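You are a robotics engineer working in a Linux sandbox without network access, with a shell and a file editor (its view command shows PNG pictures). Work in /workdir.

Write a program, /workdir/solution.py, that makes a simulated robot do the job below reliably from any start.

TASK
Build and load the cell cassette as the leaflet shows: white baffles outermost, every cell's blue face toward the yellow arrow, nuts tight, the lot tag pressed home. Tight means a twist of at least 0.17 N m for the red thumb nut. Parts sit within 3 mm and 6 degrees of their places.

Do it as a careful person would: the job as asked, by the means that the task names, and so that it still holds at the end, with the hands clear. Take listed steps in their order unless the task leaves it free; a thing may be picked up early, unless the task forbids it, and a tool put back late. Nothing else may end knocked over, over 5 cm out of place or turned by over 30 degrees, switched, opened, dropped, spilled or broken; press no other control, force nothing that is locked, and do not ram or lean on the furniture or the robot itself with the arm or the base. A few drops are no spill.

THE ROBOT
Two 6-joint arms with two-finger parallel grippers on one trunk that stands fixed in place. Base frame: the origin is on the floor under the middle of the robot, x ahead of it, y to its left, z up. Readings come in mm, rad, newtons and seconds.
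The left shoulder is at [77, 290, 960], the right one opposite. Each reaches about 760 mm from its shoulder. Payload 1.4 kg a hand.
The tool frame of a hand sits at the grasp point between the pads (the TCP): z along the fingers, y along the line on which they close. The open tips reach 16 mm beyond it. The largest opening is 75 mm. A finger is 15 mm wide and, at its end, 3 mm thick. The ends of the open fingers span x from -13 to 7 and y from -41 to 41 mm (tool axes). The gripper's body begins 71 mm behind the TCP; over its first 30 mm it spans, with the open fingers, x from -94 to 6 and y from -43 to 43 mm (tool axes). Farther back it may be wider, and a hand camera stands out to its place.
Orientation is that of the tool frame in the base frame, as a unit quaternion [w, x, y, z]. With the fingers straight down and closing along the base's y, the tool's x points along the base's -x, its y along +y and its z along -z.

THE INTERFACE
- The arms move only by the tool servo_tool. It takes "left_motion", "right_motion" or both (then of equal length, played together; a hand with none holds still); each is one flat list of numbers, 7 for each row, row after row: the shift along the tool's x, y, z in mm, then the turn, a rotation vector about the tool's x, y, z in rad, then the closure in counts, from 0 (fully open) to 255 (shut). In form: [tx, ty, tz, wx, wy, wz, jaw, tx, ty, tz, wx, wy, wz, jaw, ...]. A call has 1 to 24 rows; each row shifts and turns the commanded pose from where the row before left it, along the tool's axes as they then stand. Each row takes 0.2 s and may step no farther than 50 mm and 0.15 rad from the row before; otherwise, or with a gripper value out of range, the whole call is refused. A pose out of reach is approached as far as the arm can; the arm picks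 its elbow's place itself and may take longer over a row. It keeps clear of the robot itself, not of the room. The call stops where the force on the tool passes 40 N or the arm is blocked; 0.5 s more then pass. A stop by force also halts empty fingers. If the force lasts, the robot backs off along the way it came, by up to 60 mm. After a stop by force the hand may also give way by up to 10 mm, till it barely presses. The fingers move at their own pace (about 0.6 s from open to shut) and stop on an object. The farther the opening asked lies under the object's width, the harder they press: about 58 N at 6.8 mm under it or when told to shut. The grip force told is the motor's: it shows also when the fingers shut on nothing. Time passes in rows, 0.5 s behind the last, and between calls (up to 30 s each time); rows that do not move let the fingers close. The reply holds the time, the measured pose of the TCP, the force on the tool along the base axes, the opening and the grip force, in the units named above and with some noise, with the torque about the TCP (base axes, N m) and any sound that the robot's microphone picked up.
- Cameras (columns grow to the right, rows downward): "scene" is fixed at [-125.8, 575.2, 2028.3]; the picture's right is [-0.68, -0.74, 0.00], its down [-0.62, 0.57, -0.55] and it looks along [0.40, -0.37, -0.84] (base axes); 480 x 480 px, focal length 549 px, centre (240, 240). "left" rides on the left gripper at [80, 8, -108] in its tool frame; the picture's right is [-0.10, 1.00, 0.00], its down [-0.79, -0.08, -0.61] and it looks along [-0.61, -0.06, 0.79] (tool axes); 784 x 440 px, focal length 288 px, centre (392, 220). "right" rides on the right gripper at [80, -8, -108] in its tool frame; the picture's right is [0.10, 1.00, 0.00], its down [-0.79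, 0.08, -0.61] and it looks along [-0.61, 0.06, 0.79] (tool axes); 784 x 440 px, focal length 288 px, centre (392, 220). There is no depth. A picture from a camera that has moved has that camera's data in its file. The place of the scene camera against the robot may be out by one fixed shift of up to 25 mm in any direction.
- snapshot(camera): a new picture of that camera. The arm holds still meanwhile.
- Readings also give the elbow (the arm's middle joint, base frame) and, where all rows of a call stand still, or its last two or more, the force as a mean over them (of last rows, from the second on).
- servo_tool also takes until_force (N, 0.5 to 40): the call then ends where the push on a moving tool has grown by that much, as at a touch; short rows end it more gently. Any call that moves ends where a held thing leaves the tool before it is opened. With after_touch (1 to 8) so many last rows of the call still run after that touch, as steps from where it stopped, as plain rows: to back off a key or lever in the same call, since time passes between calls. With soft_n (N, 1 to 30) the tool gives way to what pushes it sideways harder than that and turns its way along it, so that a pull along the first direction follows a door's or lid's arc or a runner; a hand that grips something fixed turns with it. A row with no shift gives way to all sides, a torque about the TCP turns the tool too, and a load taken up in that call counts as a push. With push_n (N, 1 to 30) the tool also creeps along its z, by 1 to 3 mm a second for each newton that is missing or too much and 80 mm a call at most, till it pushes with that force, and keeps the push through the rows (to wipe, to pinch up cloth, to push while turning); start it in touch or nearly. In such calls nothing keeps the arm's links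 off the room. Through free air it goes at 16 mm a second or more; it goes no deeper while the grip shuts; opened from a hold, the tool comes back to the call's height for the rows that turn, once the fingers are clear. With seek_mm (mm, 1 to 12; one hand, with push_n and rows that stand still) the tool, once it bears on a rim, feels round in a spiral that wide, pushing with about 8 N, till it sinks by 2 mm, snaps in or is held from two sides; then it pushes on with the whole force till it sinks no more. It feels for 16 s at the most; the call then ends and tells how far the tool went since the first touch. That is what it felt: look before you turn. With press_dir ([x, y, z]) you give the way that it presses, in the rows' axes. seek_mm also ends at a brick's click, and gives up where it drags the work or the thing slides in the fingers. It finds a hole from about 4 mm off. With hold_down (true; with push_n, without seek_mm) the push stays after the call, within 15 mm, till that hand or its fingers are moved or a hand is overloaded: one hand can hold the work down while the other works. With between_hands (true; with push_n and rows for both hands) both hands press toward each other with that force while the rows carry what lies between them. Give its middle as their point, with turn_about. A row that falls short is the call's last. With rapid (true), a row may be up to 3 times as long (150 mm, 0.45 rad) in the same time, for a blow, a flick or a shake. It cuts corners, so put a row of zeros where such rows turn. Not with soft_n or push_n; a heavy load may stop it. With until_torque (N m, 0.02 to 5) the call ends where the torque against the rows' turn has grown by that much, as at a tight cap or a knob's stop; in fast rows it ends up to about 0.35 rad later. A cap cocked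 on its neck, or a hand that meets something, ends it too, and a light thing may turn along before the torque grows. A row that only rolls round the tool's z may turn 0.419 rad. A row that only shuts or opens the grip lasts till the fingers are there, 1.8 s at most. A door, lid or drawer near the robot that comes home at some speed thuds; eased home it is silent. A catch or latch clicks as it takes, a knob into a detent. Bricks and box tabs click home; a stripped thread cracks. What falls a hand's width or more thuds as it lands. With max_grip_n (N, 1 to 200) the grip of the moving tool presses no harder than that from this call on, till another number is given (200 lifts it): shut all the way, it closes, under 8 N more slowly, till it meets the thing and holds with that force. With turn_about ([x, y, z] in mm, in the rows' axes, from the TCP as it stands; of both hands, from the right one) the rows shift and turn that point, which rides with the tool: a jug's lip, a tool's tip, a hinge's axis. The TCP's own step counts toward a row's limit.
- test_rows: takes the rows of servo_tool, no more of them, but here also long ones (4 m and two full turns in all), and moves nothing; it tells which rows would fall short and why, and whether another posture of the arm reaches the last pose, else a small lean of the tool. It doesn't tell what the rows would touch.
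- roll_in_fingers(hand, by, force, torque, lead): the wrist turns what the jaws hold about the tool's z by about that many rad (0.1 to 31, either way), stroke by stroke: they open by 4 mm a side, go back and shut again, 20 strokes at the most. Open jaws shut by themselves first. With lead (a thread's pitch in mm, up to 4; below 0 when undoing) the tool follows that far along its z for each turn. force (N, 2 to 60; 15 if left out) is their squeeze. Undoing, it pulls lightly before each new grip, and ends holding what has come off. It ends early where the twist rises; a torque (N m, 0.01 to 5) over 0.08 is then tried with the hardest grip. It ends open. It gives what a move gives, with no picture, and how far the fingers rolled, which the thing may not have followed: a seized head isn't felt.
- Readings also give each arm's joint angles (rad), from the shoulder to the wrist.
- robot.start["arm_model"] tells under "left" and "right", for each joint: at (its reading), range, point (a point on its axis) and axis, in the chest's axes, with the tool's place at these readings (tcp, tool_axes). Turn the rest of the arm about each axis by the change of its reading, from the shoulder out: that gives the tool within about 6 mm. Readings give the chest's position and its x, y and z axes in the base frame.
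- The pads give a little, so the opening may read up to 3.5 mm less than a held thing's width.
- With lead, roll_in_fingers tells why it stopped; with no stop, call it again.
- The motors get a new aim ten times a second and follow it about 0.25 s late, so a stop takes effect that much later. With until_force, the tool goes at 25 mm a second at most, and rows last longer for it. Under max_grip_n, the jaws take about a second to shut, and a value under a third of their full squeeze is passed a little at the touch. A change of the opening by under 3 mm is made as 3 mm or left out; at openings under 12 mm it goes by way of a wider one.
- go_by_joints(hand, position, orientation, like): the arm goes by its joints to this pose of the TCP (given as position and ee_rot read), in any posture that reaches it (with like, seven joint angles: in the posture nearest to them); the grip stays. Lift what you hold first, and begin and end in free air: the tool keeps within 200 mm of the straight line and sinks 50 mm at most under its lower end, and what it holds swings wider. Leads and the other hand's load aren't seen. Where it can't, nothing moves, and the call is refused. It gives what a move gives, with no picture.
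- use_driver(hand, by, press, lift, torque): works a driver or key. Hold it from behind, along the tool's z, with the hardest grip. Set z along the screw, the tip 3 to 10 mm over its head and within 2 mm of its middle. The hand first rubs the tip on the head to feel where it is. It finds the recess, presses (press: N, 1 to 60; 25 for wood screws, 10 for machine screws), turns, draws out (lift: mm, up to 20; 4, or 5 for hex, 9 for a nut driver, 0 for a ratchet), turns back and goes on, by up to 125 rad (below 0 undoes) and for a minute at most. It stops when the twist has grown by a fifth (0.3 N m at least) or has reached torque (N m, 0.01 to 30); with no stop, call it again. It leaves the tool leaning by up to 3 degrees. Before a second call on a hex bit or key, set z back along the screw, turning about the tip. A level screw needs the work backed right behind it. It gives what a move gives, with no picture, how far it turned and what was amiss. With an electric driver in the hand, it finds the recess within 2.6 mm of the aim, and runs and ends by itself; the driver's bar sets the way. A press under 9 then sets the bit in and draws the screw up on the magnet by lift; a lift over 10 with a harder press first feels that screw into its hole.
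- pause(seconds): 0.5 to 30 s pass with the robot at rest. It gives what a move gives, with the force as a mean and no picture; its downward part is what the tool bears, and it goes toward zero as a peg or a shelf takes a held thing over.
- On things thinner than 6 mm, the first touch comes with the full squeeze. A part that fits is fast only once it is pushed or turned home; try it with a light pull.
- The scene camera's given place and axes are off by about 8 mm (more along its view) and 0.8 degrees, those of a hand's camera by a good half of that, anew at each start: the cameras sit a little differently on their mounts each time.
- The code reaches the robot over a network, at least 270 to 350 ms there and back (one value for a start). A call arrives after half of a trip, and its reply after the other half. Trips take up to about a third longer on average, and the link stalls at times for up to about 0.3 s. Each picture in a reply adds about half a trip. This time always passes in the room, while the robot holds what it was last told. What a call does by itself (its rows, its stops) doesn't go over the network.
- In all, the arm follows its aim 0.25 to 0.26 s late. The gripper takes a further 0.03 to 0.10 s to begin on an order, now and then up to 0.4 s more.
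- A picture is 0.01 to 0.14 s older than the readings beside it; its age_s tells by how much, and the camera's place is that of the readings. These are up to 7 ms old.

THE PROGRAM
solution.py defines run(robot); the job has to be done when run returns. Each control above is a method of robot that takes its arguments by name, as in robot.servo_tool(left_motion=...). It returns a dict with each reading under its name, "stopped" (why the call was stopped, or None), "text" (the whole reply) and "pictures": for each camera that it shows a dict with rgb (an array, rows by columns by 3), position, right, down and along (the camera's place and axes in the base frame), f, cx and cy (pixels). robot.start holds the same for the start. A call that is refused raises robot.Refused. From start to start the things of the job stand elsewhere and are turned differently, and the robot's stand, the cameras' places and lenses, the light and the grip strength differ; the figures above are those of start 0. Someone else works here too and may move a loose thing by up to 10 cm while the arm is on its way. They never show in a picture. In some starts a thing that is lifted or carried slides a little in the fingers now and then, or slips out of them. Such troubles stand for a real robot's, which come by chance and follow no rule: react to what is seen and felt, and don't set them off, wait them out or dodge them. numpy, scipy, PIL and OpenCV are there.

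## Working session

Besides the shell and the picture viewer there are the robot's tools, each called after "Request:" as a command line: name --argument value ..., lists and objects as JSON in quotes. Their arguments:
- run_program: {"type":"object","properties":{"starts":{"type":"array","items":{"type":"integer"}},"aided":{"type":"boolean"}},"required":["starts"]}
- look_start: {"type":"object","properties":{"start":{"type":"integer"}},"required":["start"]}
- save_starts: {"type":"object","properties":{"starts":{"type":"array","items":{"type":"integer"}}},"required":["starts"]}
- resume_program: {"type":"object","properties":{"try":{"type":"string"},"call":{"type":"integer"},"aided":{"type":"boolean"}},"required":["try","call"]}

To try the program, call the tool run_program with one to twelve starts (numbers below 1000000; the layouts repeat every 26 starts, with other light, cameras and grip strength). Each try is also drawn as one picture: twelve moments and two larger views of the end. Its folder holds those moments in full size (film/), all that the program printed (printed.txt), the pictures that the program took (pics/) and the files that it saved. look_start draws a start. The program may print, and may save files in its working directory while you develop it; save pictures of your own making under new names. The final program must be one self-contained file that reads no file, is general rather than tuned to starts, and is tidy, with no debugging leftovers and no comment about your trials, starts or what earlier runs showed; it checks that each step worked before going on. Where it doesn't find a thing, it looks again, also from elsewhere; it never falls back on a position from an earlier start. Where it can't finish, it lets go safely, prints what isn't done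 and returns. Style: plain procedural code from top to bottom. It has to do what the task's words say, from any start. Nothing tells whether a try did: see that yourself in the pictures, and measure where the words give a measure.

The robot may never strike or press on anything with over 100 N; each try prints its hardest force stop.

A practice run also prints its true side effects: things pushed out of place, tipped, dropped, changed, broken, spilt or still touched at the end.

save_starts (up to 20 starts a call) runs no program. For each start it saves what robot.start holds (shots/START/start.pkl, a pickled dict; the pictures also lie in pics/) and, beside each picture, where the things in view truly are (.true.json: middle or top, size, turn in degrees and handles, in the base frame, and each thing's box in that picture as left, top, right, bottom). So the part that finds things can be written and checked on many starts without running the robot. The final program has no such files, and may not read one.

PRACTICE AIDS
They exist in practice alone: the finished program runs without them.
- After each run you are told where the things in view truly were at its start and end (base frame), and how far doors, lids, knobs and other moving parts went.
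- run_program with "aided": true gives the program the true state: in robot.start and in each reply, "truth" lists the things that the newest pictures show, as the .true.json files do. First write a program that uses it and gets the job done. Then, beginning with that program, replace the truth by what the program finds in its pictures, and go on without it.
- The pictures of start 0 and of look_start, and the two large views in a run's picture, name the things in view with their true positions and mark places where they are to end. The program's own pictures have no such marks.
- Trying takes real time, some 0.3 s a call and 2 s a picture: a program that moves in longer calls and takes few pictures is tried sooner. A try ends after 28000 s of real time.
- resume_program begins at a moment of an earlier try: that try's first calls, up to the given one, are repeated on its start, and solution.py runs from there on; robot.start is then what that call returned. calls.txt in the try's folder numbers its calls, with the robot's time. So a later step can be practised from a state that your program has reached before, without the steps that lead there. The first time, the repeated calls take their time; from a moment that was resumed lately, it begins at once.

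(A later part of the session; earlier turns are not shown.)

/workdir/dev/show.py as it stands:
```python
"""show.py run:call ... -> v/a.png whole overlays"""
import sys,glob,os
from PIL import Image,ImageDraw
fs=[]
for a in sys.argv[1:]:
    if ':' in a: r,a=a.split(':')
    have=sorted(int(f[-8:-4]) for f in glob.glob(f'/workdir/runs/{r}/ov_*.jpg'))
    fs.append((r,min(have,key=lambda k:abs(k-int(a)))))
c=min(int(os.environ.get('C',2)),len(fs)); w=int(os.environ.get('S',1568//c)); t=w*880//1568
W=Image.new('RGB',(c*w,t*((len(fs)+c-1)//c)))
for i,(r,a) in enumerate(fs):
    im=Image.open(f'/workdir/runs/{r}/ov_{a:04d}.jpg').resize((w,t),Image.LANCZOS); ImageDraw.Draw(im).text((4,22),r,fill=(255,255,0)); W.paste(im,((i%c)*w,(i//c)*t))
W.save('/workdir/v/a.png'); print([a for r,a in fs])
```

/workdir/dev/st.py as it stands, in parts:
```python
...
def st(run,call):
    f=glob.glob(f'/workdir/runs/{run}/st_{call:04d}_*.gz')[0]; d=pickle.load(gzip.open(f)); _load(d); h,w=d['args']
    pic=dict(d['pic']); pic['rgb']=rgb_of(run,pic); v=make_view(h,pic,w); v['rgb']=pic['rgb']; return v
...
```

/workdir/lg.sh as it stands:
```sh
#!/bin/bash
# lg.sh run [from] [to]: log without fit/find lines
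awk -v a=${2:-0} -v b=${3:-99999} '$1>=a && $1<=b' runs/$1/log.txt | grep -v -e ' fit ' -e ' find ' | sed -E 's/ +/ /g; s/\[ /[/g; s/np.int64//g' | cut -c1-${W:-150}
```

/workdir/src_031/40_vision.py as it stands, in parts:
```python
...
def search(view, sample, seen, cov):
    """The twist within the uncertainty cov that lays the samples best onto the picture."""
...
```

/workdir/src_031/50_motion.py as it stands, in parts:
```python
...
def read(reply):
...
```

View /workdir/v/a.png

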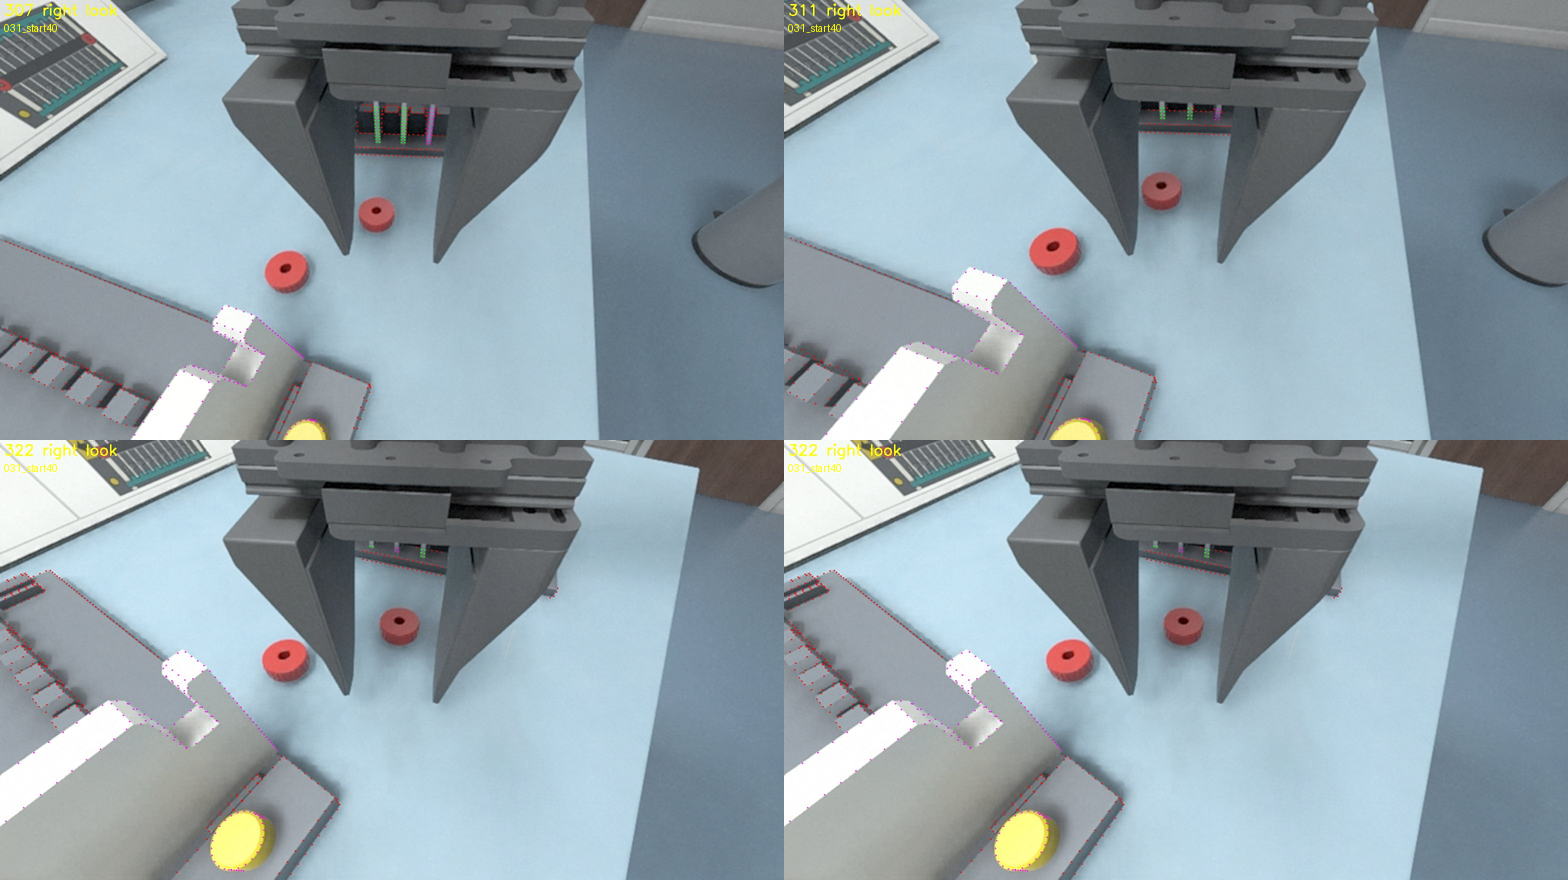

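```bash
cd /workdir && export OMP_NUM_THREADS=1 OPENBLAS_NUM_THREADS=1 && cat > /tmp/a.py <<'EOF'
exec(open('/workdir/dev/st.py').read())
last=None
for f in sorted(glob.glob('runs/031_start40/st_*.gz'))[:95]:
    d=pickle.load(gzip.open(f))
    if 'nut 2' in d['local']:
        p=np.r_[d['local']['nut 1'][:3,3],d['local']['nut 2'][:3,3]].round()
        if last is None or abs(p-last).max()>4: print(f[-18:],p); last=p
EOF
python /tmp/a.py; grep -n "nut" runs/031_start40/log.txt | awk '$1+0<700' | sed -n 1,60p | cut -c1-120
```

```text
40/st_0008_left.gz [ 497. -176.  740.  530. -222.  740.]
40/st_0010_left.gz [ 486. -179.  740.  517. -225.  740.]
0/st_0014_right.gz [ 492. -177.  740.  524. -223.  740.]
0/st_0016_right.gz [ 474. -181.  740.  504. -229.  740.]
40/st_0022_left.gz [ 465. -182.  740.  494. -230.  740.]
40/st_0202_left.gz [ 466. -181.  740.  466. -182.  740.]
40/st_0205_left.gz [ 464. -180.  740.  461. -179.  741.]
40/st_0217_left.gz [ 465. -180.  740.  466. -182.  740.]
52:6 16.5 find nut 1 [ 520.12 -224.63  747.  ] 0.81 3.18 1.0
53:6 16.5 find nut 1 [ 519.86 -224.69  747.  ] 0.82 3.18 1.0
54:6 16.5 find nut 1 [ 519.82 -224.65  747.  ] 0.83 3.18 1.0
55:6 16.5 find nut 1 [ 488.52 -177.83  747.  ] 0.87 3.18 1.0
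56:6 16.5 find nut 1 [ 487.59 -177.92  747.  ] 0.89 3.21 1.0
57:6 16.5 find nut 1 [ 520.78 -224.44  747.  ] 0.81 3.18 1.0
58:6 16.5 find nut 1 [ 521.06 -224.38  747.  ] 0.82 3.18 1.0
59:6 16.5 find nut 2 [ 520.2  -224.51  747.  ] 0.81 3.18 1.0
60:6 16.5 find nut 2 [ 518.92 -224.81  747.  ] 0.82 3.18 1.0
61:6 16.5 find nut 2 [ 519.29 -224.74  747.  ] 0.83 3.14 1.0
62:6 16.5 find nut 2 [ 519.13 -224.79  747.  ] 0.81 3.18 1.0
63:6 16.5 find nut 2 [ 519.08 -224.78  747.  ] 0.83 3.11 1.0
64:6 16.5 find nut 2 [ 520.11 -224.53  747.  ] 0.81 3.18 1.0
65:6 16.5 find nut 2 [ 518.97 -224.79  747.  ] 0.82 3.18 1.0
95:8 30.5   fit nut 1 0 0.91 104.24
96:8 30.5   fit nut 2 0 0.94 98.56
132:10 37.7   fit nut 2 0 0.88 90.42
133:10 37.7   fit nut 1 0 0.83 71.81
134:10 37.7   fit nut 1 1 0.84 74.97
135:10 37.7   fit nut 1 4 0.84 71.82
148:14 48.4   fit nut 1 0 0.95 99.33
149:14 48.4   fit nut 2 0 0.96 97.49
155:16 53.1   fit nut 2 0 0.97 161.43
162:16 53.1   fit nut 1 0 0.99 60.07
171:18 57.7   fit nut 1 0 0.97 94.27
172:18 57.7   fit nut 2 0 0.96 88.48
182:20 61.7   fit nut 2 0 0.93 108.12
183:20 61.7   fit nut 1 0 0.96 117.31
197:20 61.7   fit nut 1 0 0.97 83.55
198:20 61.7   fit nut 2 0 0.95 82.69
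207:20 61.7   fit nut 1 0 0.9 187.84
208:20 61.7   fit nut 2 0 0.83 170.63
209:20 61.7   fit nut 2 1 0.83 170.59
210:20 61.7   fit nut 2 4 0.83 170.58
222:20 61.7   fit nut 1 0 0.92 103.03
223:20 61.7   fit nut 2 0 0.94 98.61
238:20 61.7   fit nut 2 0 0.87 90.43
239:20 61.7   fit nut 1 0 0.83 71.94
240:20 61.7   fit nut 1 1 0.84 71.95
241:20 61.7   fit nut 1 4 0.84 71.96
252:20 61.7   fit nut 1 0 0.96 99.33
253:20 61.7   fit nut 2 0 0.97 97.47
260:20 61.7   fit nut 2 0 0.97 161.36
267:20 61.7   fit nut 1 0 0.99 60.04
276:20 61.7   fit nut 1 0 0.97 94.28
277:20 61.7   fit nut 2 0 0.96 88.48
288:20 61.7   fit nut 2 0 0.93 108.08
289:20 61.7   fit nut 1 0 0.96 117.28
355:37 127.1   fit nut 1 0 0.97 92.89
356:37 127.1   fit nut 2 0 0.95 82.26
362:40 132.1   fit nut 1 0 0.97 100.9
363:40 132.1   fit nut 2 0 0.97 87.32
370:47 146.7   fit nut 1 0 0.92 98.98
371:47 146.7   fit nut 2 0 0.97 86.74
436:76 225.8   fit nut 1 0 0.68 406.28
437:76 225.8   fit nut 1 1 0.76 407.16
438:76 225.8   fit nut 1 4 0.78 407.52
440:76 225.8   fit nut 2 0 0.53 69.02
441:76 225.8   fit nut 2 1 0.53 69.22
442:76 225.8   fit nut 2 4 0.73 139.69
```

```bash
cd /workdir && grep "nut" runs/031_start40/log.txt | awk '$1>=76 && $1<310' | cut -c1-120 | head -50; C=2 python dev/show.py 031_start40:76 031_start40:198 031_start40:202 031_start40:217 2>&1 | tail -1
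```

```text
76 225.8   fit nut 1 0 0.68 406.28
76 225.8   fit nut 1 1 0.76 407.16
76 225.8   fit nut 1 4 0.78 407.52
76 225.8   fit nut 2 0 0.53 69.02
76 225.8   fit nut 2 1 0.53 69.22
76 225.8   fit nut 2 4 0.73 139.69
84 239.2   fit nut 1 0 0.87 328.91
94 277.8   fit nut 1 0 0.96 201.41
94 277.8   fit nut 2 0 0.94 167.94
98 285.3   fit nut 1 0 0.94 229.43
98 285.3   fit nut 2 0 0.93 185.33
102 291.7   fit nut 1 0 0.96 231.18
102 291.7   fit nut 2 0 0.97 179.78
131 371.4   fit nut 2 0 0.9 99.83
131 371.4   fit nut 1 0 0.94 79.63
134 376.7   fit nut 2 0 0.87 104.76
134 376.7   fit nut 1 0 0.9 100.1
141 391.5   fit nut 1 0 0.91 113.07
141 391.5   fit nut 2 0 0.85 101.59
143 397.7   fit nut 1 0 0.62 61.93
143 397.7   fit nut 1 1 0.63 61.72
143 397.7   fit nut 1 4 0.71 60.89
143 397.7   fit nut 2 0 0.91 66.36
152 412.9   fit nut 2 0 0.88 85.67
152 412.9   fit nut 1 0 0.69 64.47
152 412.9   fit nut 1 1 0.7 64.38
152 412.9   fit nut 1 4 0.7 64.25
156 428.1   fit nut 1 0 0.96 146.65
156 428.1   fit nut 2 0 0.98 143.31
196 521.8   fit nut 1 0 0.82 418.23
196 521.8   fit nut 1 1 0.84 420.05
196 521.8   fit nut 1 4 0.78 419.06
196 521.8   fit nut 2 0 0.93 312.7
198 528.0   fit nut 1 0 0.92 209.4
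198 528.0   fit nut 2 0 0.53 108.49
198 528.0   fit nut 2 1 0.65 112.47
198 528.0   fit nut 2 4 0.91 82.53
202 537.7   fit nut 1 0 0.73 147.38
202 537.7   fit nut 1 1 0.74 131.0
202 537.7   fit nut 1 4 0.88 181.81
202 537.7   fit nut 2 0 0.42 66.15
202 537.7   fit nut 2 1 0.77 130.52
202 537.7   fit nut 2 4 0.92 241.11
205 542.7   fit nut 2 0 0.86 260.23
211 553.8   fit nut 2 0 0.76 241.72
211 553.8   fit nut 2 1 0.79 261.15
211 553.8   fit nut 2 4 0.8 261.39
212 553.8   fit nut 2 0 0.92 99.95
217 564.1   fit nut 1 0 0.92 123.51
221 579.7   fit nut 1 0 0.99 88.7
[76, 198, 202, 217]
```

View /workdir/v/a.png

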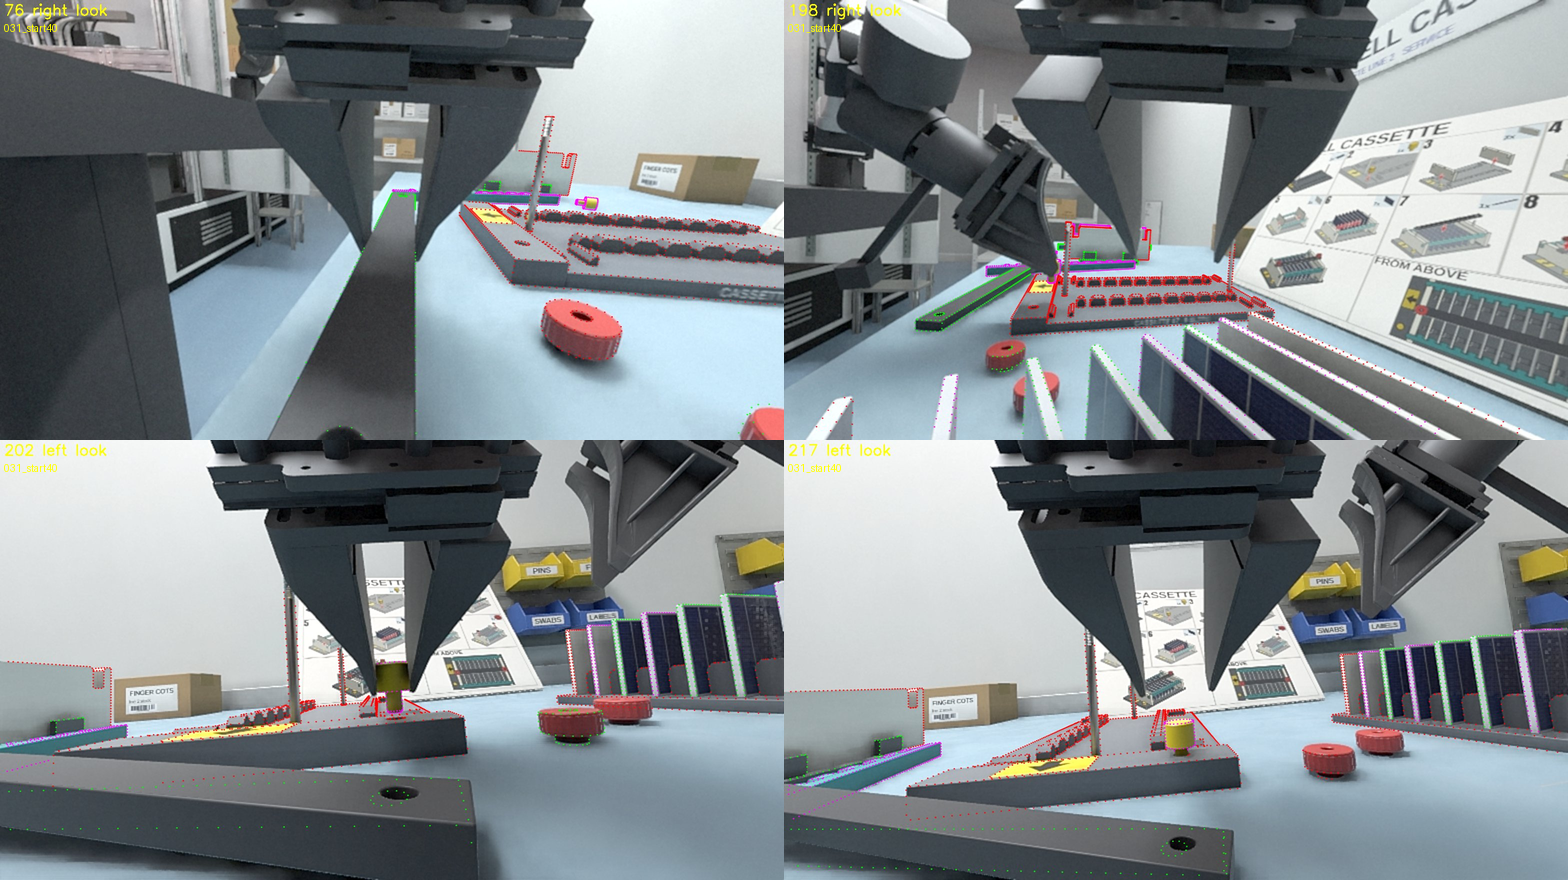

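```bash
cd /workdir && W=150 ./lg.sh 031_start47 | grep -v -e arrive -e tooth -e " route" -e " drag " | awk '/TRANSFER baffle/{p=1} p' | head -120
```

```text
349 753.7 TRANSFER baffle 1 right [88. 0. 10.] [0.08 0.33 -0.94]
356 772.9 at grasp baffle 1 [-0.77 -2.03 -0.83 0.21 -0. 0.07] [-0.4, -0.4, 0.9]
357 774.3 shut 2.4
359 776.5 in hand [1.12 -0.05 0.82 -0.02 -0.1 -0.06]
361 784.4 TRUE baffle 1 [86.3 1.1 112. ] err [0.5 -1.4 1.3] tilt 0
364 792.8 TRUE baffle 1 [86.3 1.1 112. ] err [-0. -0. 0.3] tilt 0
364 792.8 side view baffle 1 True 332.6
368 801.9 TRUE baffle 1 [88.3 0.9 104. ] err [0. -0.8 1.1] tilt 0
368 801.9 hover baffle 1 [0.18 0.14 63.05 0.33 0.14 63.11]
376 815.3 TRUE baffle 1 [87.2 0. 42. ] err [0.4 0.3 0.2] tilt 0
376 815.3 down baffle 1 [-0.29 0.43 0. -0.46 0.43 0.41] [1.1, 0.7, 5.0]
381 822.9 TRUE baffle 1 [87.2 0. 42. ] err [-0.7 -0.3 -0. ] tilt 0
381 822.9 IN SEAT baffle 1 [-2.48 -0.38 0.2 -2.42 -0.38 -0.21] True
382 822.9 TRUE baffle 1 [87.2 0. 42. ] err [-0.7 -0.5 0.5] tilt 0
382 822.9 side view baffle 1 True 359.7
382 822.9 IN SEAT baffle 1 [-2.57 -0.59 0.77 -2.44 -0.59 0.33] True
382 822.9 CHECKPOINT baffle 1 wall 1153 cpu 142
382 822.9 TRANSFER baffle 2 right [88. 0. 10.] [0.11 0.49 -0.87]
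384 831.7 TRUE baffle 1 [87.2 0. 42. ] err [-0.7 -0.5 0.5] tilt 0
388 839.9 TRUE baffle 1 [87.2 0. 42. ] err [-0.7 -0.5 0.6] tilt 0
389 844.2 at grasp baffle 2 [-1.69 -0.4 -0.77 0.04 0.13 0.32] [1.7, 0.1, 1.3]
390 845.6 shut 2.4
392 847.9 TRUE baffle 1 [87.2 0. 42. ] err [-0.7 -0.5 0.6] tilt 0
392 847.9 in hand [1.88 0. -0.37 0.13 -0.1 -0.05]
394 855.5 TRUE baffle 1 [87.2 0. 42. ] err [-0.7 -0.5 0.6] tilt 0
394 855.5 TRUE baffle 2 [88.1 -2.1 114. ] err [0.1 -0.9 0.2] tilt 0
395 855.5 TRUE baffle 1 [87.2 0. 42. ] err [-0.6 -0.5 0.7] tilt 0
395 855.5 TRUE baffle 2 [88.1 -2.1 114. ] err [0.1 0.1 0.1] tilt 0
395 855.5 side view baffle 2 True 331.14
399 865.7 TRUE baffle 1 [87.2 0. 42. ] err [-0.6 -0.5 0.7] tilt 1
399 865.7 TRUE baffle 2 [88.4 1.9 106. ] err [0.1 -0.2 -0.1] tilt 0
399 865.7 hover baffle 2 [0.24 1.91 63.53 0.54 1.91 64.22]
403 874.2 TRUE baffle 1 [87.4 2. 42. ] err [-0.7 -2.5 0.6] tilt 1
403 874.2 TRUE baffle 2 [87.5 3. 106. ] err [-0.1 -0.4 0.1] tilt 0
403 874.2 hover baffle 2 [-0.7 2.95 63.41 -0.59 2.95 64.81]
407 882.8 TRUE baffle 1 [87.4 2. 42. ] err [-0.6 -2.5 0.6] tilt 1
407 882.8 TRUE baffle 2 [87.4 2. 106. ] err [-0.3 0.4 -0.1] tilt 0
407 882.8 hover baffle 2 [-1.32 2.66 63.26 -1.04 2.65 64.47]
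409 885.8 TRUE baffle 1 [87.3 1. 42. ] err [-0.6 -1.5 0.6] tilt 0
409 885.8 TRUE baffle 2 [87.2 0. 106. ] err [0.3 0.1 0. ] tilt 0
410 885.8 TRUE baffle 1 [87.3 1. 42. ] err [-0.4 -1.4 0.7] tilt 0
410 885.8 TRUE baffle 2 [87.2 0. 106. ] err [0.3 0.1 0.1] tilt 0
410 885.8 side view baffle 2 True 332.24
414 895.8 TRUE baffle 1 [87.4 2. 42. ] err [-0.7 -2.4 0.7] tilt 1
414 895.8 TRUE baffle 2 [87.3 1. 106. ] err [-0.2 -0.1 0. ] tilt 0
414 895.8 hover baffle 2 [-1.1 1.12 63.51 -0.82 1.12 64.53]
418 904.4 TRUE baffle 1 [87.4 2. 42. ] err [-0.7 -2.4 0.7] tilt 1
418 904.4 TRUE baffle 2 [87.3 1. 106. ] err [-0.3 -0.2 -0. ] tilt 0
418 904.4 hover baffle 2 [-1.41 1.08 63.53 -0.84 1.07 64.45]
421 908.4 TRUE baffle 1 [87.4 2. 42. ] err [-0.7 -2.4 0.7] tilt 1
421 908.4 TRUE baffle 2 [87.3 1. 106. ] err [-0.5 -0.3 -0.1] tilt 0
421 908.4 down baffle 2 [-1.66 0.93 63.59 -1.03 0.92 64.3 ] [-0.2, -0.1, 10.9]
422 914.5 jiggled baffle 2 [0.36 2.46 64.09 0.46 2.46 65.17]
425 917.3 TRUE baffle 1 [87.4 2. 42. ] err [-0.9 -2.4 0.7] tilt 1
425 917.3 TRUE baffle 2 [86.4 2.1 106. ] err [-0.2 -0.9 0. ] tilt 0
425 917.3 down baffle 2 [-1.85 1.52 63.43 -2.42 1.51 64.64] [0.0, -0.5, 9.7]
426 917.3 TRUE baffle 1 [87.4 2. 42. ] err [-0.8 -2.4 0.7] tilt 1
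426 917.3 TRUE baffle 2 [86.4 2.1 106. ] err [-0.2 -0.4 0.1] tilt 0
426 917.3 side view baffle 2 True 330.97
428 927.0 jiggled baffle 2 [-2.5 4.86 63.72 -2.27 4.83 66.31]
431 929.8 TRUE baffle 1 [87.4 2. 42. ] err [-0.8 -2.4 0.7] tilt 1
431 929.8 TRUE baffle 2 [85.6 5.1 106. ] err [-0.3 -0.4 0.3] tilt 1
431 929.8 down baffle 2 [-3.14 5.15 63.44 -3.44 5.13 65.1 ] [0.2, -0.2, 9.7]
432 929.8 TRUE baffle 1 [87.4 2. 42. ] err [-0.7 -2.4 0.7] tilt 1
432 929.8 TRUE baffle 2 [85.6 5.1 106. ] err [-0.3 -0.5 0.1] tilt 1
432 929.8 side view baffle 2 True 330.01
434 941.5 jiggled baffle 2 [-2.78 5.74 63.59 -2.08 5.69 66.97]
437 944.2 TRUE baffle 1 [87.4 2. 42. ] err [-0.7 -2.4 0.7] tilt 1
437 944.2 TRUE baffle 2 [85.6 5.1 107. ] err [-0.3 -0.1 -0.4] tilt 1
437 944.2 down baffle 2 [-3.52 5.6 63.46 -3.2 5.58 65.77] [-0.4, 0.1, 8.7]
439 947.1 TRUE baffle 1 [87.3 1. 42. ] err [-0.5 -1.4 0.7] tilt 0
439 947.1 TRUE baffle 2 [86.5 3.1 106. ] err [-0.3 0. 0.4] tilt 1
440 947.1 TRUE baffle 1 [87.3 1. 42. ] err [-0.4 -1.1 0.7] tilt 0
440 947.1 TRUE baffle 2 [86.5 3.1 106. ] err [-0.1 -0. 0.8] tilt 1
440 947.1 side view baffle 2 True 330.29
444 957.2 TRUE baffle 1 [88.3 0.9 42. ] err [-1.4 -1. 0.7] tilt 1
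444 957.2 TRUE baffle 2 [87.5 4. 106. ] err [0.1 -0.5 0.7] tilt 1
444 957.2 hover baffle 2 [-1.34 4.05 63.71 -0.29 4.03 65.72]
448 966.1 TRUE baffle 1 [87.4 2. 42. ] err [-0.5 -2.1 0.7] tilt 0
448 966.1 TRUE baffle 2 [88.4 1.9 106. ] err [-0.4 0.1 0.9] tilt 0
448 966.1 hover baffle 2 [-0.35 2.47 64.02 0.53 2.46 65.83]
452 975.0 TRUE baffle 1 [87.5 3. 42. ] err [-0.5 -3.1 0.7] tilt 1
452 975.0 TRUE baffle 2 [87.5 3. 106. ] err [0.4 0.2 0.7] tilt 0
452 975.0 hover baffle 2 [-0.69 3.74 63.77 0.14 3.72 65.69]
454 978.0 TRUE baffle 1 [87.4 2. 42. ] err [-0.5 -2.1 0.7] tilt 0
454 978.0 TRUE baffle 2 [88.5 2.9 106. ] err [0.2 0. 0.9] tilt 0
455 978.0 TRUE baffle 1 [87.4 2. 42. ] err [-0.4 -2. 0.7] tilt 0
455 978.0 TRUE baffle 2 [88.5 2.9 106. ] err [0.2 0. 0.2] tilt 0
455 978.0 side view baffle 2 True 332.31
459 988.3 TRUE baffle 1 [87.4 2. 42. ] err [-0.3 -2. 0.7] tilt 1
459 988.3 TRUE baffle 2 [88.5 3.9 106. ] err [0.1 -0.6 0.1] tilt 0
459 988.3 hover baffle 2 [0.25 3.67 63.37 0.63 3.66 64.75]
463 997.1 TRUE baffle 1 [86.4 2.1 42. ] err [0.7 -2.1 0.7] tilt 2
463 997.1 TRUE baffle 2 [87.5 3. 106. ] err [-0.3 -0.1 -0.2] tilt 0
463 997.1 hover baffle 2 [-1.12 3.23 63.12 -1.01 3.22 64.52]
467 1005.7 TRUE baffle 1 [86.4 2.1 42. ] err [0.7 -2.1 0.7] tilt 2
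467 1005.7 TRUE baffle 2 [86.4 2.1 106. ] err [0.4 0.3 -0.2] tilt 0
467 1005.7 hover baffle 2 [-1.55 2.72 63.11 -1.37 2.72 64.4 ]
470 1014.9 TRUE baffle 1 [87.3 1. 42. ] err [-0.2 -1. 0.7] tilt 0
474 1024.3 TRUE baffle 1 [87.3 1. 42. ] err [-0.2 -1. 0.7] tilt 0
480 1036.4 TRUE baffle 1 [87.3 1. 42. ] err [-0.2 -1. 0.7] tilt 0
480 1036.4 down baffle 2 [-14.56 -4.5 22.09 -14.69 -4.55 18.65] [-2.1, -0.5, 5.3]
481 1043.7 jiggled baffle 2 [-14.38 -4.21 19.68 -14.4 -4.22 18.68]
484 1046.3 TRUE baffle 1 [87.3 1. 42. ] err [-0.2 -1. 0.7] tilt 0
484 1046.3 down baffle 2 [-13.32 -4.58 20.43 -13.8 -4.59 18.65] [-3.9, -1.0, 5.8]
487 1055.4 TRUE baffle 1 [87.3 1. 42. ] err [0.2 -1. 0.7] tilt 0
487 1055.4 side view baffle 2 True 345.43
489 1064.9 jiggled baffle 2 [-12.66 -4.29 21.11 -12.67 -4.29 20.65]
492 1067.5 TRUE baffle 1 [87.3 1. 42. ] err [0.2 -1. 0.7] tilt 0
492 1067.5 down baffle 2 [-13.1 -4.68 20.66 -13.53 -4.68 19.97] [-3.0, -0.5, 6.0]
493 1067.5 TRUE baffle 1 [87.3 1. 42. ] err [0.2 -1. 0.7] tilt 0
493 1067.5 side view baffle 2 True 343.72
495 1080.0 jiggled baffle 2 [-13.15 -2.27 20.42 -13.58 -2.27 20.12]
498 1082.7 TRUE baffle 1 [87.3 1. 42. ] err [0.2 -1. 0.7] tilt 0
498 1082.7 down baffle 2 [-12.65 -1.91 20.14 -12.76 -1.91 20. ] [-2.1, -1.4, 5.7]
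503 1090.7 TRUE baffle 1 [87.3 1. 42. ] err [0.2 -1. 0.7] tilt 0
505 1096.4 TRUE baffle 1 [87.3 1. 42. ] err [0.2 -0.9 0.7] tilt 0
509 1110.6 TRUE baffle 1 [87.3 1. 42. ] err [0.2 -0.9 0.7] tilt 0
509 1110.6 CHECKPOINT baffle 1 wall 1683 cpu 186
511 1117.8 TRUE baffle 1 [87.3 1. 42. ] err [0.7 -0.6 0.7] tilt 0
```

```bash
cd /workdir && awk '$1>=468 && $1<=481' runs/031_start47/log.txt | grep -v TRUE | grep -e arrive -e rack -e baffle -e route -e TEXT | cut -c1-120; C=2 python dev/show.py 031_start47:470 031_start47:474 031_start47:480 031_start47:487 2>&1 | tail -1
```

```text
468 1008.6 route right 3 0.0 940.84
470 1014.9   fit rack 0 0.94 4967.0
470 1014.9   fit baffle 2 0 0.86 417.15
471 1019.4 arrive right [ -7.74 -31.95 -11.77 130.29  -9.89 -83.85]
472 1021.9 arrive right [ -6.95 -17.17  -9.02  69.74  -7.49 -43.91]
473 1024.3 arrive right [ -6.08 -16.41  -5.58  62.33 -27.25 -41.34]
474 1024.3   fit rack 0 0.87 5053.47
474 1024.3   fit baffle 2 0 0.7 604.24
474 1024.3   fit baffle 2 1 0.72 612.96
474 1024.3   fit baffle 2 4 0.51 671.94
475 1028.7 arrive right [ -4.05 -14.12   0.18  52.8  -17.97 -39.51]
476 1031.2 arrive right [ -3.53 -13.84   1.66  47.44 -17.35 -37.82]
477 1033.6 arrive right [ -1.93 -11.11   0.61  37.03 -20.2  -27.16]
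480 1036.4   fit rack 0 0.43 5196.45
480 1036.4   fit rack 1 0.86 5112.33
480 1036.4   fit baffle 2 0 0.78 604.24
480 1036.4   fit baffle 2 1 0.97 607.93
480 1036.4 down baffle 2 [-14.56  -4.5   22.09 -14.69  -4.55  18.65] [-2.1, -0.5, 5.3]
481 1043.7 jiggled baffle 2 [-14.38  -4.21  19.68 -14.4   -4.22  18.68]
[470, 474, 480, 487]
```

View /workdir/v/a.png

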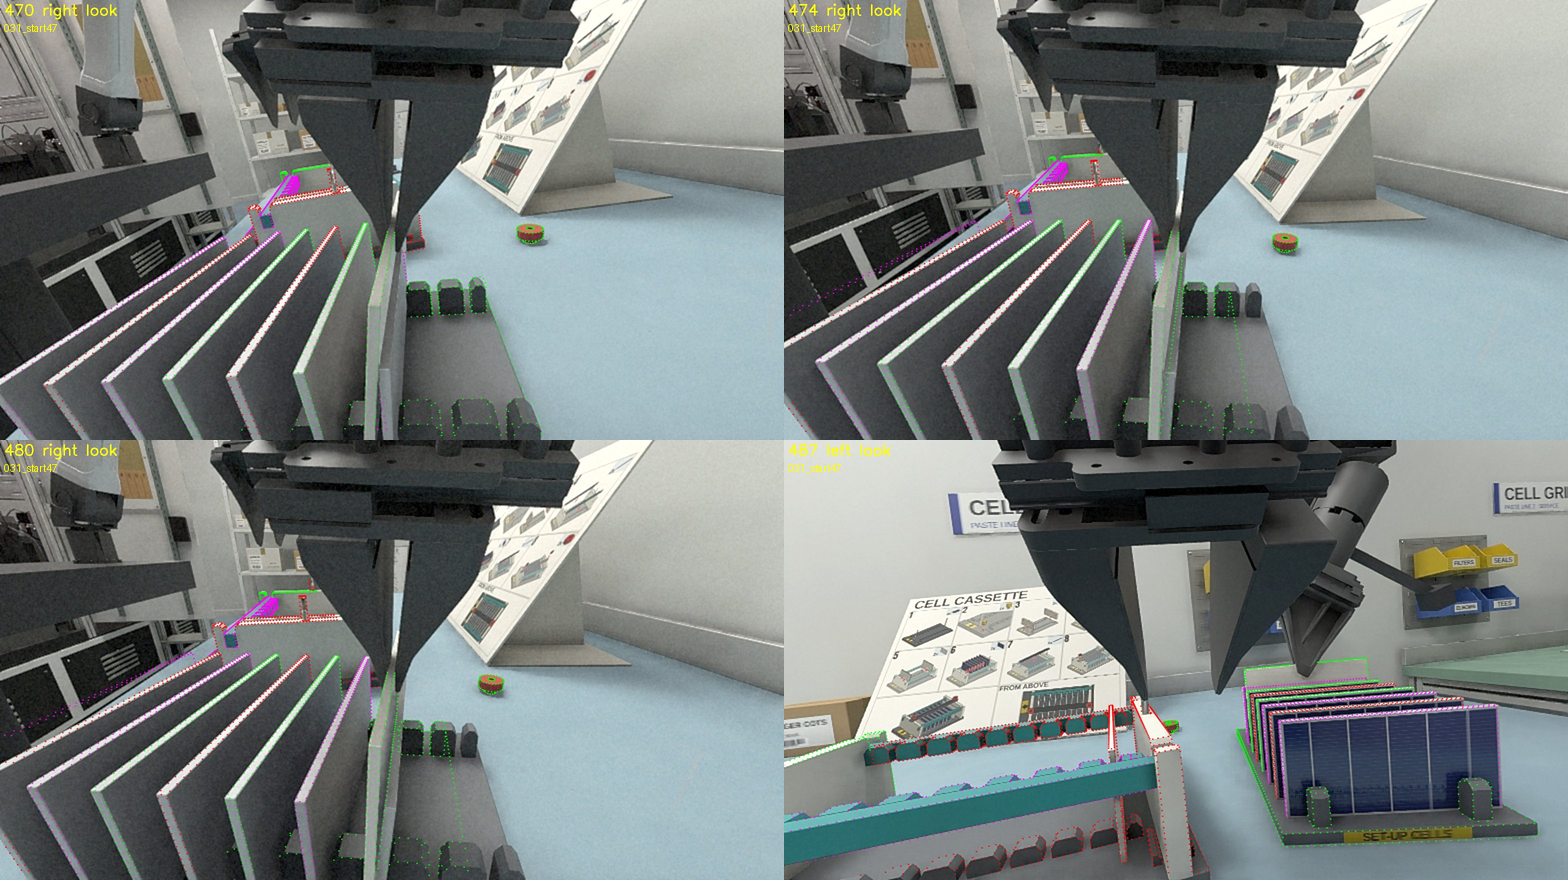

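```bash
cd /workdir && W=130 ./lg.sh 031_start42 | grep -e TRANSFER -e TROUBLE -e FOUND -e LOCATE -e HANDOVER -e STOPOVER -e "IN SEAT" -e DRAGGED -e RAKE -e "NO SIDE" -e jiggled | awk '{k=$3; if(k=="jiggled"){j++} else {if(j)print "      jig",j; j=0; print}}' | cut -c1-125 | grep -v "IN SEAT"
```

```text
22 84.4 STOPOVER comb 1 left [361.03 385.23] 0
33 117.4 TROUBLE stopped in row 10 (left hand): the held thing left the tool; the commanded pose is now the measured one
38 127.6 LOCATE comb 1 [537.09 214.55 751.87] [-0.05 -0.99 0.1 ] [0.42 0.28] [0.47 0.53]
43 147.0 FOUND comb 1 [556.08 216.13 743.01] [-0.05 -0.96 0.27]
47 157.8 STOPOVER bar right [498.86 -510.62] 0
56 189.4 TROUBLE stopped in row 5 (right hand): the held thing left the tool; the commanded pose is now the measured one
65 214.7 LOCATE bar [434.11 -30.36 743.51] [0.01 0. -1. ] [0.5 0.41] [0.86 0.75]
69 229.1 FOUND bar [433.77 -31.27 744.85] [0. -0.02 1. ]
72 239.3 STOPOVER bar right [495.24 -506.35] 0
119 341.2 DRAGGED base [-2.19 -2.45 0.01 0.02 -0.02 0.13] [-0.7 0.74 -0.51 0.47 -0.12 0.31]
123 354.1 STOPOVER tag right [360.52 -431.81] 0
147 413.7 TRANSFER tag right [-141.3 -55.3 16. ] [0.02 -0.54 -0.84]
210 547.3 TRANSFER end plate 2 left [114. 0. 10.] [0.6 0.13 -0.79]
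245 621.5 TRANSFER end plate 1 left [-114. 0. 10.] [0.6 0.14 -0.79]
296 740.2 HANDOVER comb 1 left (array([[-0.85, 0.44, -0.28, 427.19],
297 744.6 TROUBLE stopped in row 5 (left hand): the held thing left the tool; the commanded pose is now the measured one
302 756.5 LOCATE comb 1 [536.6 216.99 749.81] [0.02 -1. -0.03] [0.42 0.47] [0.56 0.56]
307 774.9 FOUND comb 1 [535.36 217.34 751.79] [0.05 -1. -0.01]
316 800.8 HANDOVER comb 1 left (array([[-0.63, 0.63, 0.46, 304.13],
317 806.0 TROUBLE stopped in row 8 (left hand): the held thing left the tool; the commanded pose is now the measured one
321 813.8 LOCATE comb 1 [528.77 211.17 749.55] [0.06 -1. -0.01] [0.42 0.49] [0.45 0.52]
325 832.3 FOUND comb 1 [527.56 212.53 752.47] [0.04 -1. -0. ]
334 860.1 HANDOVER comb 1 left (array([[-0.64, 0.7 , 0.31, 341.62],
348 901.6 TRANSFER comb 1 right [0. 66.5 54. ] [-0.19 0.76 -0.61]
366 937.6 STOPOVER comb 2 left [376.28 202.95] 0
387 984.5 TRANSFER comb 2 right [0. -66.5 54. ] [0.03 0.61 -0.79]
      jig 3
436 1096.3 TRANSFER baffle 1 right [-88. 0. 10.] [0.3 -0.4 -0.86]
468 1165.2 TRANSFER baffle 2 right [88. 0. 10.] [0.45 -0.62 -0.64]
498 1229.5 TRANSFER cell 1 right [-66. 0. 10.] [0.1 -0.14 -0.98]
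530 1294.8 TRANSFER cell 3 right [-44. 0. 10.] [0.2 -0.28 -0.94]
560 1352.9 TRANSFER cell 5 right [-22. 0. 10.] [0.2 -0.28 -0.94]
592 1409.8 TRANSFER cell 6 right [-22. 0. 10.] [0.2 -0.28 -0.94]
      jig 11
742 1745.5 TRANSFER cell 2 right [-22. 0. 10.] [0.2 -0.28 -0.94]
      jig 12
898 2107.8 TRANSFER cell 2 right [-22. 0. 10.] [0.2 -0.27 -0.94]
      jig 9
1037 2420.3 TRANSFER cell 6 right [-22. 0. 10.] [0.1 -0.14 -0.98]
      jig 12
1189 2750.7 TRANSFER cell 7 right [22. 0. 10.] [0.3 -0.41 -0.86]
1225 2819.0 TRANSFER cell 2 right [-22. 0. 10.] [0.2 -0.28 -0.94]
      jig 12
1368 3132.6 TRANSFER cell 4 right [44. 0. 10.] [0.36 -0.5 -0.79]
1398 3189.9 TRANSFER cell 4 left [66. 0. 10.] [0.34 -0.07 -0.94]
1436 3284.5 TRANSFER cell 2 right [44. 0. 10.] [0.36 -0.5 -0.79]
1468 3356.8 TRANSFER cell 5 left [-22. 0. 10.] [0.51 -0.07 -0.86]
1503 3437.5 TRANSFER cell 6 right [0. 0. 10.] [0.3 -0.4 -0.87]
```

```bash
cd /workdir && W=130 ./lg.sh 031_start38 | grep -e TRANSFER -e TROUBLE -e FOUND -e LOCATE -e HANDOVER -e STOPOVER -e PRESSED -e push -e DRAGGED -e RAKE -e "NO SIDE" -e jiggled | awk '{k=$3; if(k=="jiggled"){j++} else {if(j)print "      jig",j; j=0; print}}' | cut -c1-125
```

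```text
22 80.9 STOPOVER tag left [338.51 598.35] 0
46 130.9 STOPOVER bar left [410.6 541.68] 0
53 159.1 TROUBLE bar is not where it was
57 171.8 TRANSFER tag left [-141.3 -55.3 16. ] [-0.43 0.34 -0.84]
102 288.4 push 7 [1.4, 0.0, 6.5] []
104 292.2 push 15 [-0.4, 0.2, 15.1] []
107 296.3 NO SIDE VIEW
107 296.3 pushed (7, 15) [-0.77 0.43 5.3 ]
124 345.7 push 12.0 [-1.1, -1.3, 13.2] []
126 348.8 push 19.5 [1.5, 0.5, 20.9] []
128 351.7 push 25.5 [1.0, -0.2, 25.2] []
138 372.4 PRESSED True True [[-0.1 0.4 -0.05]]
138 372.4 TRANSFER end plate 1 left [-114. 0. 10.] [0.31 0.16 -0.94]
176 463.2 TRANSFER end plate 2 left [114. 0. 10.] [0.31 0.15 -0.94]
213 535.2 TRANSFER comb 1 left [0. 66.5 54. ] [0. 0. -1.]
      jig 12
349 851.2 TRANSFER comb 1 left [0. 66.5 54. ] [-0. -0. -1.]
379 907.4 STOPOVER comb 2 left [403.29 267.84] 0
400 952.5 TRANSFER comb 2 right [0. -66.5 54. ] [0.28 0.65 -0.71]
435 1050.1 TRANSFER baffle 1 right [-88. 0. 10.] [-0.01 0.61 -0.79]
470 1128.2 STOPOVER nut 1 right [292.36 -62.54] 0
512 1224.1 DRAGGED rack [1.54 -6.19 0.08 0.04 -0.01 -2.9 ] [0.28 -3.01 -0.26 0.09 -0.38 -1.88]
512 1224.1 TRANSFER baffle 2 left [88. 0. 10.] [0.16 -0.69 -0.71]
548 1324.2 TRANSFER cell 1 left [22. 0. 10.] [0.12 -0.48 -0.87]
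      jig 3
599 1442.1 TRANSFER cell 7 left [66. 0. 10.] [0.14 -0.6 -0.79]
634 1521.2 TRANSFER cell 2 left [0. 0. 10.] [0.14 -0.6 -0.79]
666 1592.5 TRANSFER cell 3 left [-22. 0. 10.] [0.14 -0.6 -0.79]
      jig 2
711 1689.4 TRANSFER cell 6 left [44. 0. 10.] [0.16 -0.69 -0.7 ]
      jig 2
759 1796.6 TRANSFER cell 5 right [-66. 0. 10.] [0.14 -0.6 -0.79]
792 1871.8 TRANSFER cell 4 left [-44. 0. 10.] [0.14 -0.6 -0.79]
      jig 2
838 1997.6 RAKE bar None left [318.14 41.29 758.66] [0.16 -0.27 -0.95] [270.87 53.16] [279.33 143.51]
848 2042.5 RAKED bar False [271.05 137.72]
848 2042.5 TRANSFER bar left [0. 0. 76.] [-0. 0. -1.]
879 2119.9 TRANSFER nut 1 left [114. 0. 86.] [-0.09 -0.15 -0.98]
1074 2603.7 TRANSFER nut 2 right [-114. 0. 86.] [-0.09 0.32 -0.94]
```

```bash
cd /workdir && grep -h "IN SEAT" runs/03[01]_*/log.txt | sed -E 's/\[ +/[/; s/ +/ /g' | python -c "
import sys,re,numpy as np,collections
D=collections.defaultdict(list)
for l in sys.stdin:
    m=re.search(r'IN SEAT (\D+?)( \d)? \[(.*)\] (\w+)',l); v=np.array(m[3].split(),float).reshape(-1,3); D[m[1]].append((abs(v[:,0]).max(),abs(v[:,1]).max(),v[:,2].max(),m[4]=='True'))
for k,v in D.items():
    v=np.array(v); print(k,len(v),'x',np.percentile(v[:,0],[50,90,98,100]).round(1),'y',np.percentile(v[:,1],[50,90,98,100]).round(1),'z',np.percentile(v[:,2],[0,50,98,100]).round(1),'up',v[:,3].mean().round(2))
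"; W=140 ./lg.sh 031_start38 213 290 | grep -v -e arrive -e route -e tooth | cut -c1-120 | head -70
```

```text
tag 46 x [0.2 0.7 1.2 2.6] y [0.3 0.7 1.6 1.6] z [-0.2  4.9  5.6  5.6] up 1.0
end plate 82 x [0.2 0.7 0.9 1.2] y [0.3 0.7 0.8 0.8] z [-0.4  0.1  0.7  0.7] up 1.0
comb 92 x [0.9 2.6 4.9 6. ] y [0.9 3.8 6.4 8. ] z [-4.5  0.2 10.4 12.5] up 0.83
baffle 70 x [0.5 1.5 2.4 2.6] y [0.3 1.  1.  1.5] z [-0.3  0.7  2.2  2.8] up 1.0
cell 234 x [0.5 1.9 2.5 3. ] y [0.3 0.8 1.4 1.8] z [-0.4  0.6  2.7  3.5] up 1.0
bar 30 x [0.1 0.3 1.5 2.7] y [0.7 0.9 0.9 0.9] z [-0.4  0.2  1.4  2.3] up 1.0
nut 58 x [0.2 0.4 0.6 0.6] y [0.2 0.4 1.2 1.3] z [5.4 5.9 6.9 6.9] up 1.0
213 535.2 TRUE end plate 2 [113.5 0.3 43. ] err [0.5 0.3 0.3] tilt 0
213 535.2 IN SEAT end plate 2 [0.05 0.71 0.28] True
213 535.2 IN SEAT end plate 2 [0.05 0.71 0.28] True
213 535.2 CHECKPOINT end plate 2 wall 875 cpu 148
213 535.2 CHECKPOINT end plate 2 wall 875 cpu 148
213 535.2 TRANSFER comb 1 left [0. 66.5 54. ] [0. 0. -1.]
220 553.0 at grasp comb 1 [0.33 0.92 0.03 -0.11 -0.05 0.19] [0.4, 0.8, 0.6]
221 554.5 shut 17.1
223 556.6 POOR HOLD comb 1
223 556.6 in hand [-0.63 0. -0.92 0. 0.05 0. ]
228 573.2 TRUE comb 1 [-21.1 66.2 97. ] err [19.4 -0.3 -0.2] tilt 0
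228 573.2 POOR HOLD comb 1
230 580.0 TRUE comb 1 [-21.1 66.2 97. ] err [19.2 -0.3 -0.7] tilt 0
230 580.0 side view comb 1 False 340.95
234 590.2 TRUE comb 1 [-20.2 66.6 85. ] err [19.5 -0.5 0.3] tilt 0
234 590.2 POOR HOLD comb 1
234 590.2 hover comb 1 [0.68 0.45 24.32 0.68 0.34 24.34]
237 594.8 TRUE comb 1 [-22.7 64.6 82. ] err [19.7 0.2 -0.3] tilt 1
237 594.8 POOR HOLD comb 1
237 594.8 down comb 1 [3.06 1.82 19.36 3.04 1.7 22.01] [-0.5, 1.1, 4.2]
238 601.2 jiggled comb 1 [3.49 -0.79 19.17 3.47 -0.64 22.04]
241 603.9 TRUE comb 1 [-23.6 64.2 80. ] err [19.7 0.3 -0.7] tilt 2
241 603.9 POOR HOLD comb 1
241 603.9 down comb 1 [4.07 2.02 16.54 4.04 2.05 20.09] [0.9, 0.8, 4.2]
242 603.9 TRUE comb 1 [-23.6 64.2 80. ] err [19.8 0.3 -0.4] tilt 2
242 603.9 side view comb 1 False 339.55
244 615.0 jiggled comb 1 [3.23 -2.25 17.62 3.22 -2.15 20.47]
247 617.7 TRUE comb 1 [-23. 65.5 80. ] err [19.2 -0.2 -1. ] tilt 2
247 617.7 POOR HOLD comb 1
247 617.7 down comb 1 [3.98 1.12 16.13 3.95 1.36 19.84] [1.0, 0.7, 4.9]
248 617.7 TRUE comb 1 [-24. 65.2 80. ] err [20.2 0.1 -0.8] tilt 2
248 617.7 side view comb 1 False 339.77
250 630.7 jiggled comb 1 [2.44 -0.1 17.53 2.42 -0.96 19.78]
253 633.4 TRUE comb 1 [-22.1 65.9 79. ] err [19.3 -0.4 -0.9] tilt 3
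253 633.4 POOR HOLD comb 1
253 633.4 down comb 1 [2.92 1.15 15.53 2.9 0.92 18.73] [-0.4, 0.6, 4.4]
255 636.8 TRUE comb 1 [-24. 68.3 96. ] err [19.5 -0.2 -0.6] tilt 3
255 636.8 POOR HOLD comb 1
256 636.8 TRUE comb 1 [-24. 68.3 96. ] err [19.5 -0.3 -0.5] tilt 3
256 636.8 side view comb 1 False 338.14
260 648.4 TRUE comb 1 [-18.3 67.2 87. ] err [19.3 -0.7 -1.1] tilt 2
260 648.4 POOR HOLD comb 1
260 648.4 hover comb 1 [-1. 0.09 24.7 -1. -0.16 25.17]
264 654.7 TRUE comb 1 [-21.1 66.2 78. ] err [19.5 -0.4 -1.7] tilt 3
264 654.7 POOR HOLD comb 1
264 654.7 down comb 1 [1.7 0.81 13.66 1.68 0.64 16.9 ] [0.2, 1.1, 3.8]
265 661.2 jiggled comb 1 [0.77 -1.8 14.02 0.76 -1.05 16.82]
268 663.9 TRUE comb 1 [-20.2 66.6 78. ] err [19.2 0. -2.2] tilt 4
268 663.9 POOR HOLD comb 1
268 663.9 down comb 1 [1.07 -0.32 13.03 1.04 0.19 16.58] [0.3, 1.2, 5.8]
269 663.9 TRUE comb 1 [-20.2 66.6 78. ] err [19.3 0. -1.9] tilt 4
269 663.9 side view comb 1 False 342.47
271 675.0 jiggled comb 1 [0.93 -0.98 13.33 0.91 -0.82 16.7 ]
274 677.8 TRUE comb 1 [-20.5 67.5 77. ] err [19.4 -0.6 -1.7] tilt 4
274 677.8 POOR HOLD comb 1
274 677.8 down comb 1 [1.23 -0.39 12.35 1.19 -0.43 16.26] [0.6, 1.1, 4.3]
275 677.8 TRUE comb 1 [-21.5 67.2 77. ] err [20.4 -0.2 -1.5] tilt 4
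275 677.8 side view comb 1 False 342.33
277 691.0 jiggled comb 1 [1.23 -3.79 13.63 1.21 -3.7 16.36]
280 693.6 TRUE comb 1 [-20.9 68.4 77. ] err [19.4 0. -1.9] tilt 4
280 693.6 POOR HOLD comb 1
280 693.6 down comb 1 [1.63 -1.81 12.3 1.6 -2.12 15.81] [0.1, 1.4, 5.2]
282 697.4 TRUE comb 1 [-21.3 72.5 97. ] err [19.3 0.4 -2.1] tilt 4
282 697.4 POOR HOLD comb 1
283 697.4 TRUE comb 1 [-21.3 72.5 97. ] err [19.3 0.3 -1.9] tilt 4
283 697.4 side view comb 1 False 341.84
286 707.1 TRUE comb 1 [-19.6 67.8 89. ] err [20.1 -0.2 -2. ] tilt 3
286 707.1 POOR HOLD comb 1
286 707.1 hover comb 1 [-0.52 -0.64 25.87 -0.52 -1.77 26.09]
288 711.2 TRUE comb 1 [-20.5 67.5 89. ] err [20.2 -0.1 -1.9] tilt 3
```

```bash
cd /workdir && grep "comb 1" runs/031_start38/log.txt | awk '$1<=236' | grep -e tooth -e "fit" | awk '{k=$1; if($3=="tooth"){print $1,"tooth",$6,$7,$8} else if ($1>200) print}' | sed 's/np.int64//g' | tail -32; C=2 python dev/show.py 031_start38:215 031_start38:219 031_start38:223 031_start38:230 2>&1 | tail -1
```

```text
89 tooth [(0), (4), (12)]
93 tooth [(0), (4), (13)]
97 tooth [(0), (4), (13)]
100 tooth [(0), (4), (13)]
107 tooth [(0), (4), (13)]
149 tooth [(0), (6), (12)]
154 tooth [(0), (15), (10)]
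194 tooth [(3), (4), (16)]
196 tooth [(0), (4), (13)]
208 527.9   fit comb 1 0 0.42 206.36
208 527.9   fit comb 1 1 0.17 348.23
208 527.9   fit comb 1 4 0.44 358.95
213 535.2   fit comb 1 0 0.59 166.23
213 535.2   fit comb 1 1 0.68 179.7
213 535.2   fit comb 1 4 0.84 172.12
213 tooth [(0), (6), (11)]
215 542.1   fit comb 1 0 0.9 140.43
215 tooth [(0), (6), (11)]
219 549.7   fit comb 1 0 0.85 165.17
219 tooth [(2), (8), (6)]
223 556.6   fit comb 1 0 0.53 1403.15
223 556.6   fit comb 1 1 0.53 1405.5
223 556.6   fit comb 1 4 0.54 1463.05
228 573.2   fit comb 1 0 0.5 1370.99
228 573.2   fit comb 1 1 0.5 1375.82
228 573.2   fit comb 1 4 0.5 1414.38
230 580.0   fit comb 1 0 0.57 892.23
230 580.0   fit comb 1 1 0.57 891.14
230 580.0   fit comb 1 4 0.59 949.73
234 590.2   fit comb 1 0 0.51 1376.94
234 590.2   fit comb 1 1 0.5 1376.58
234 590.2   fit comb 1 4 0.51 1411.32
[215, 219, 223, 230]
```

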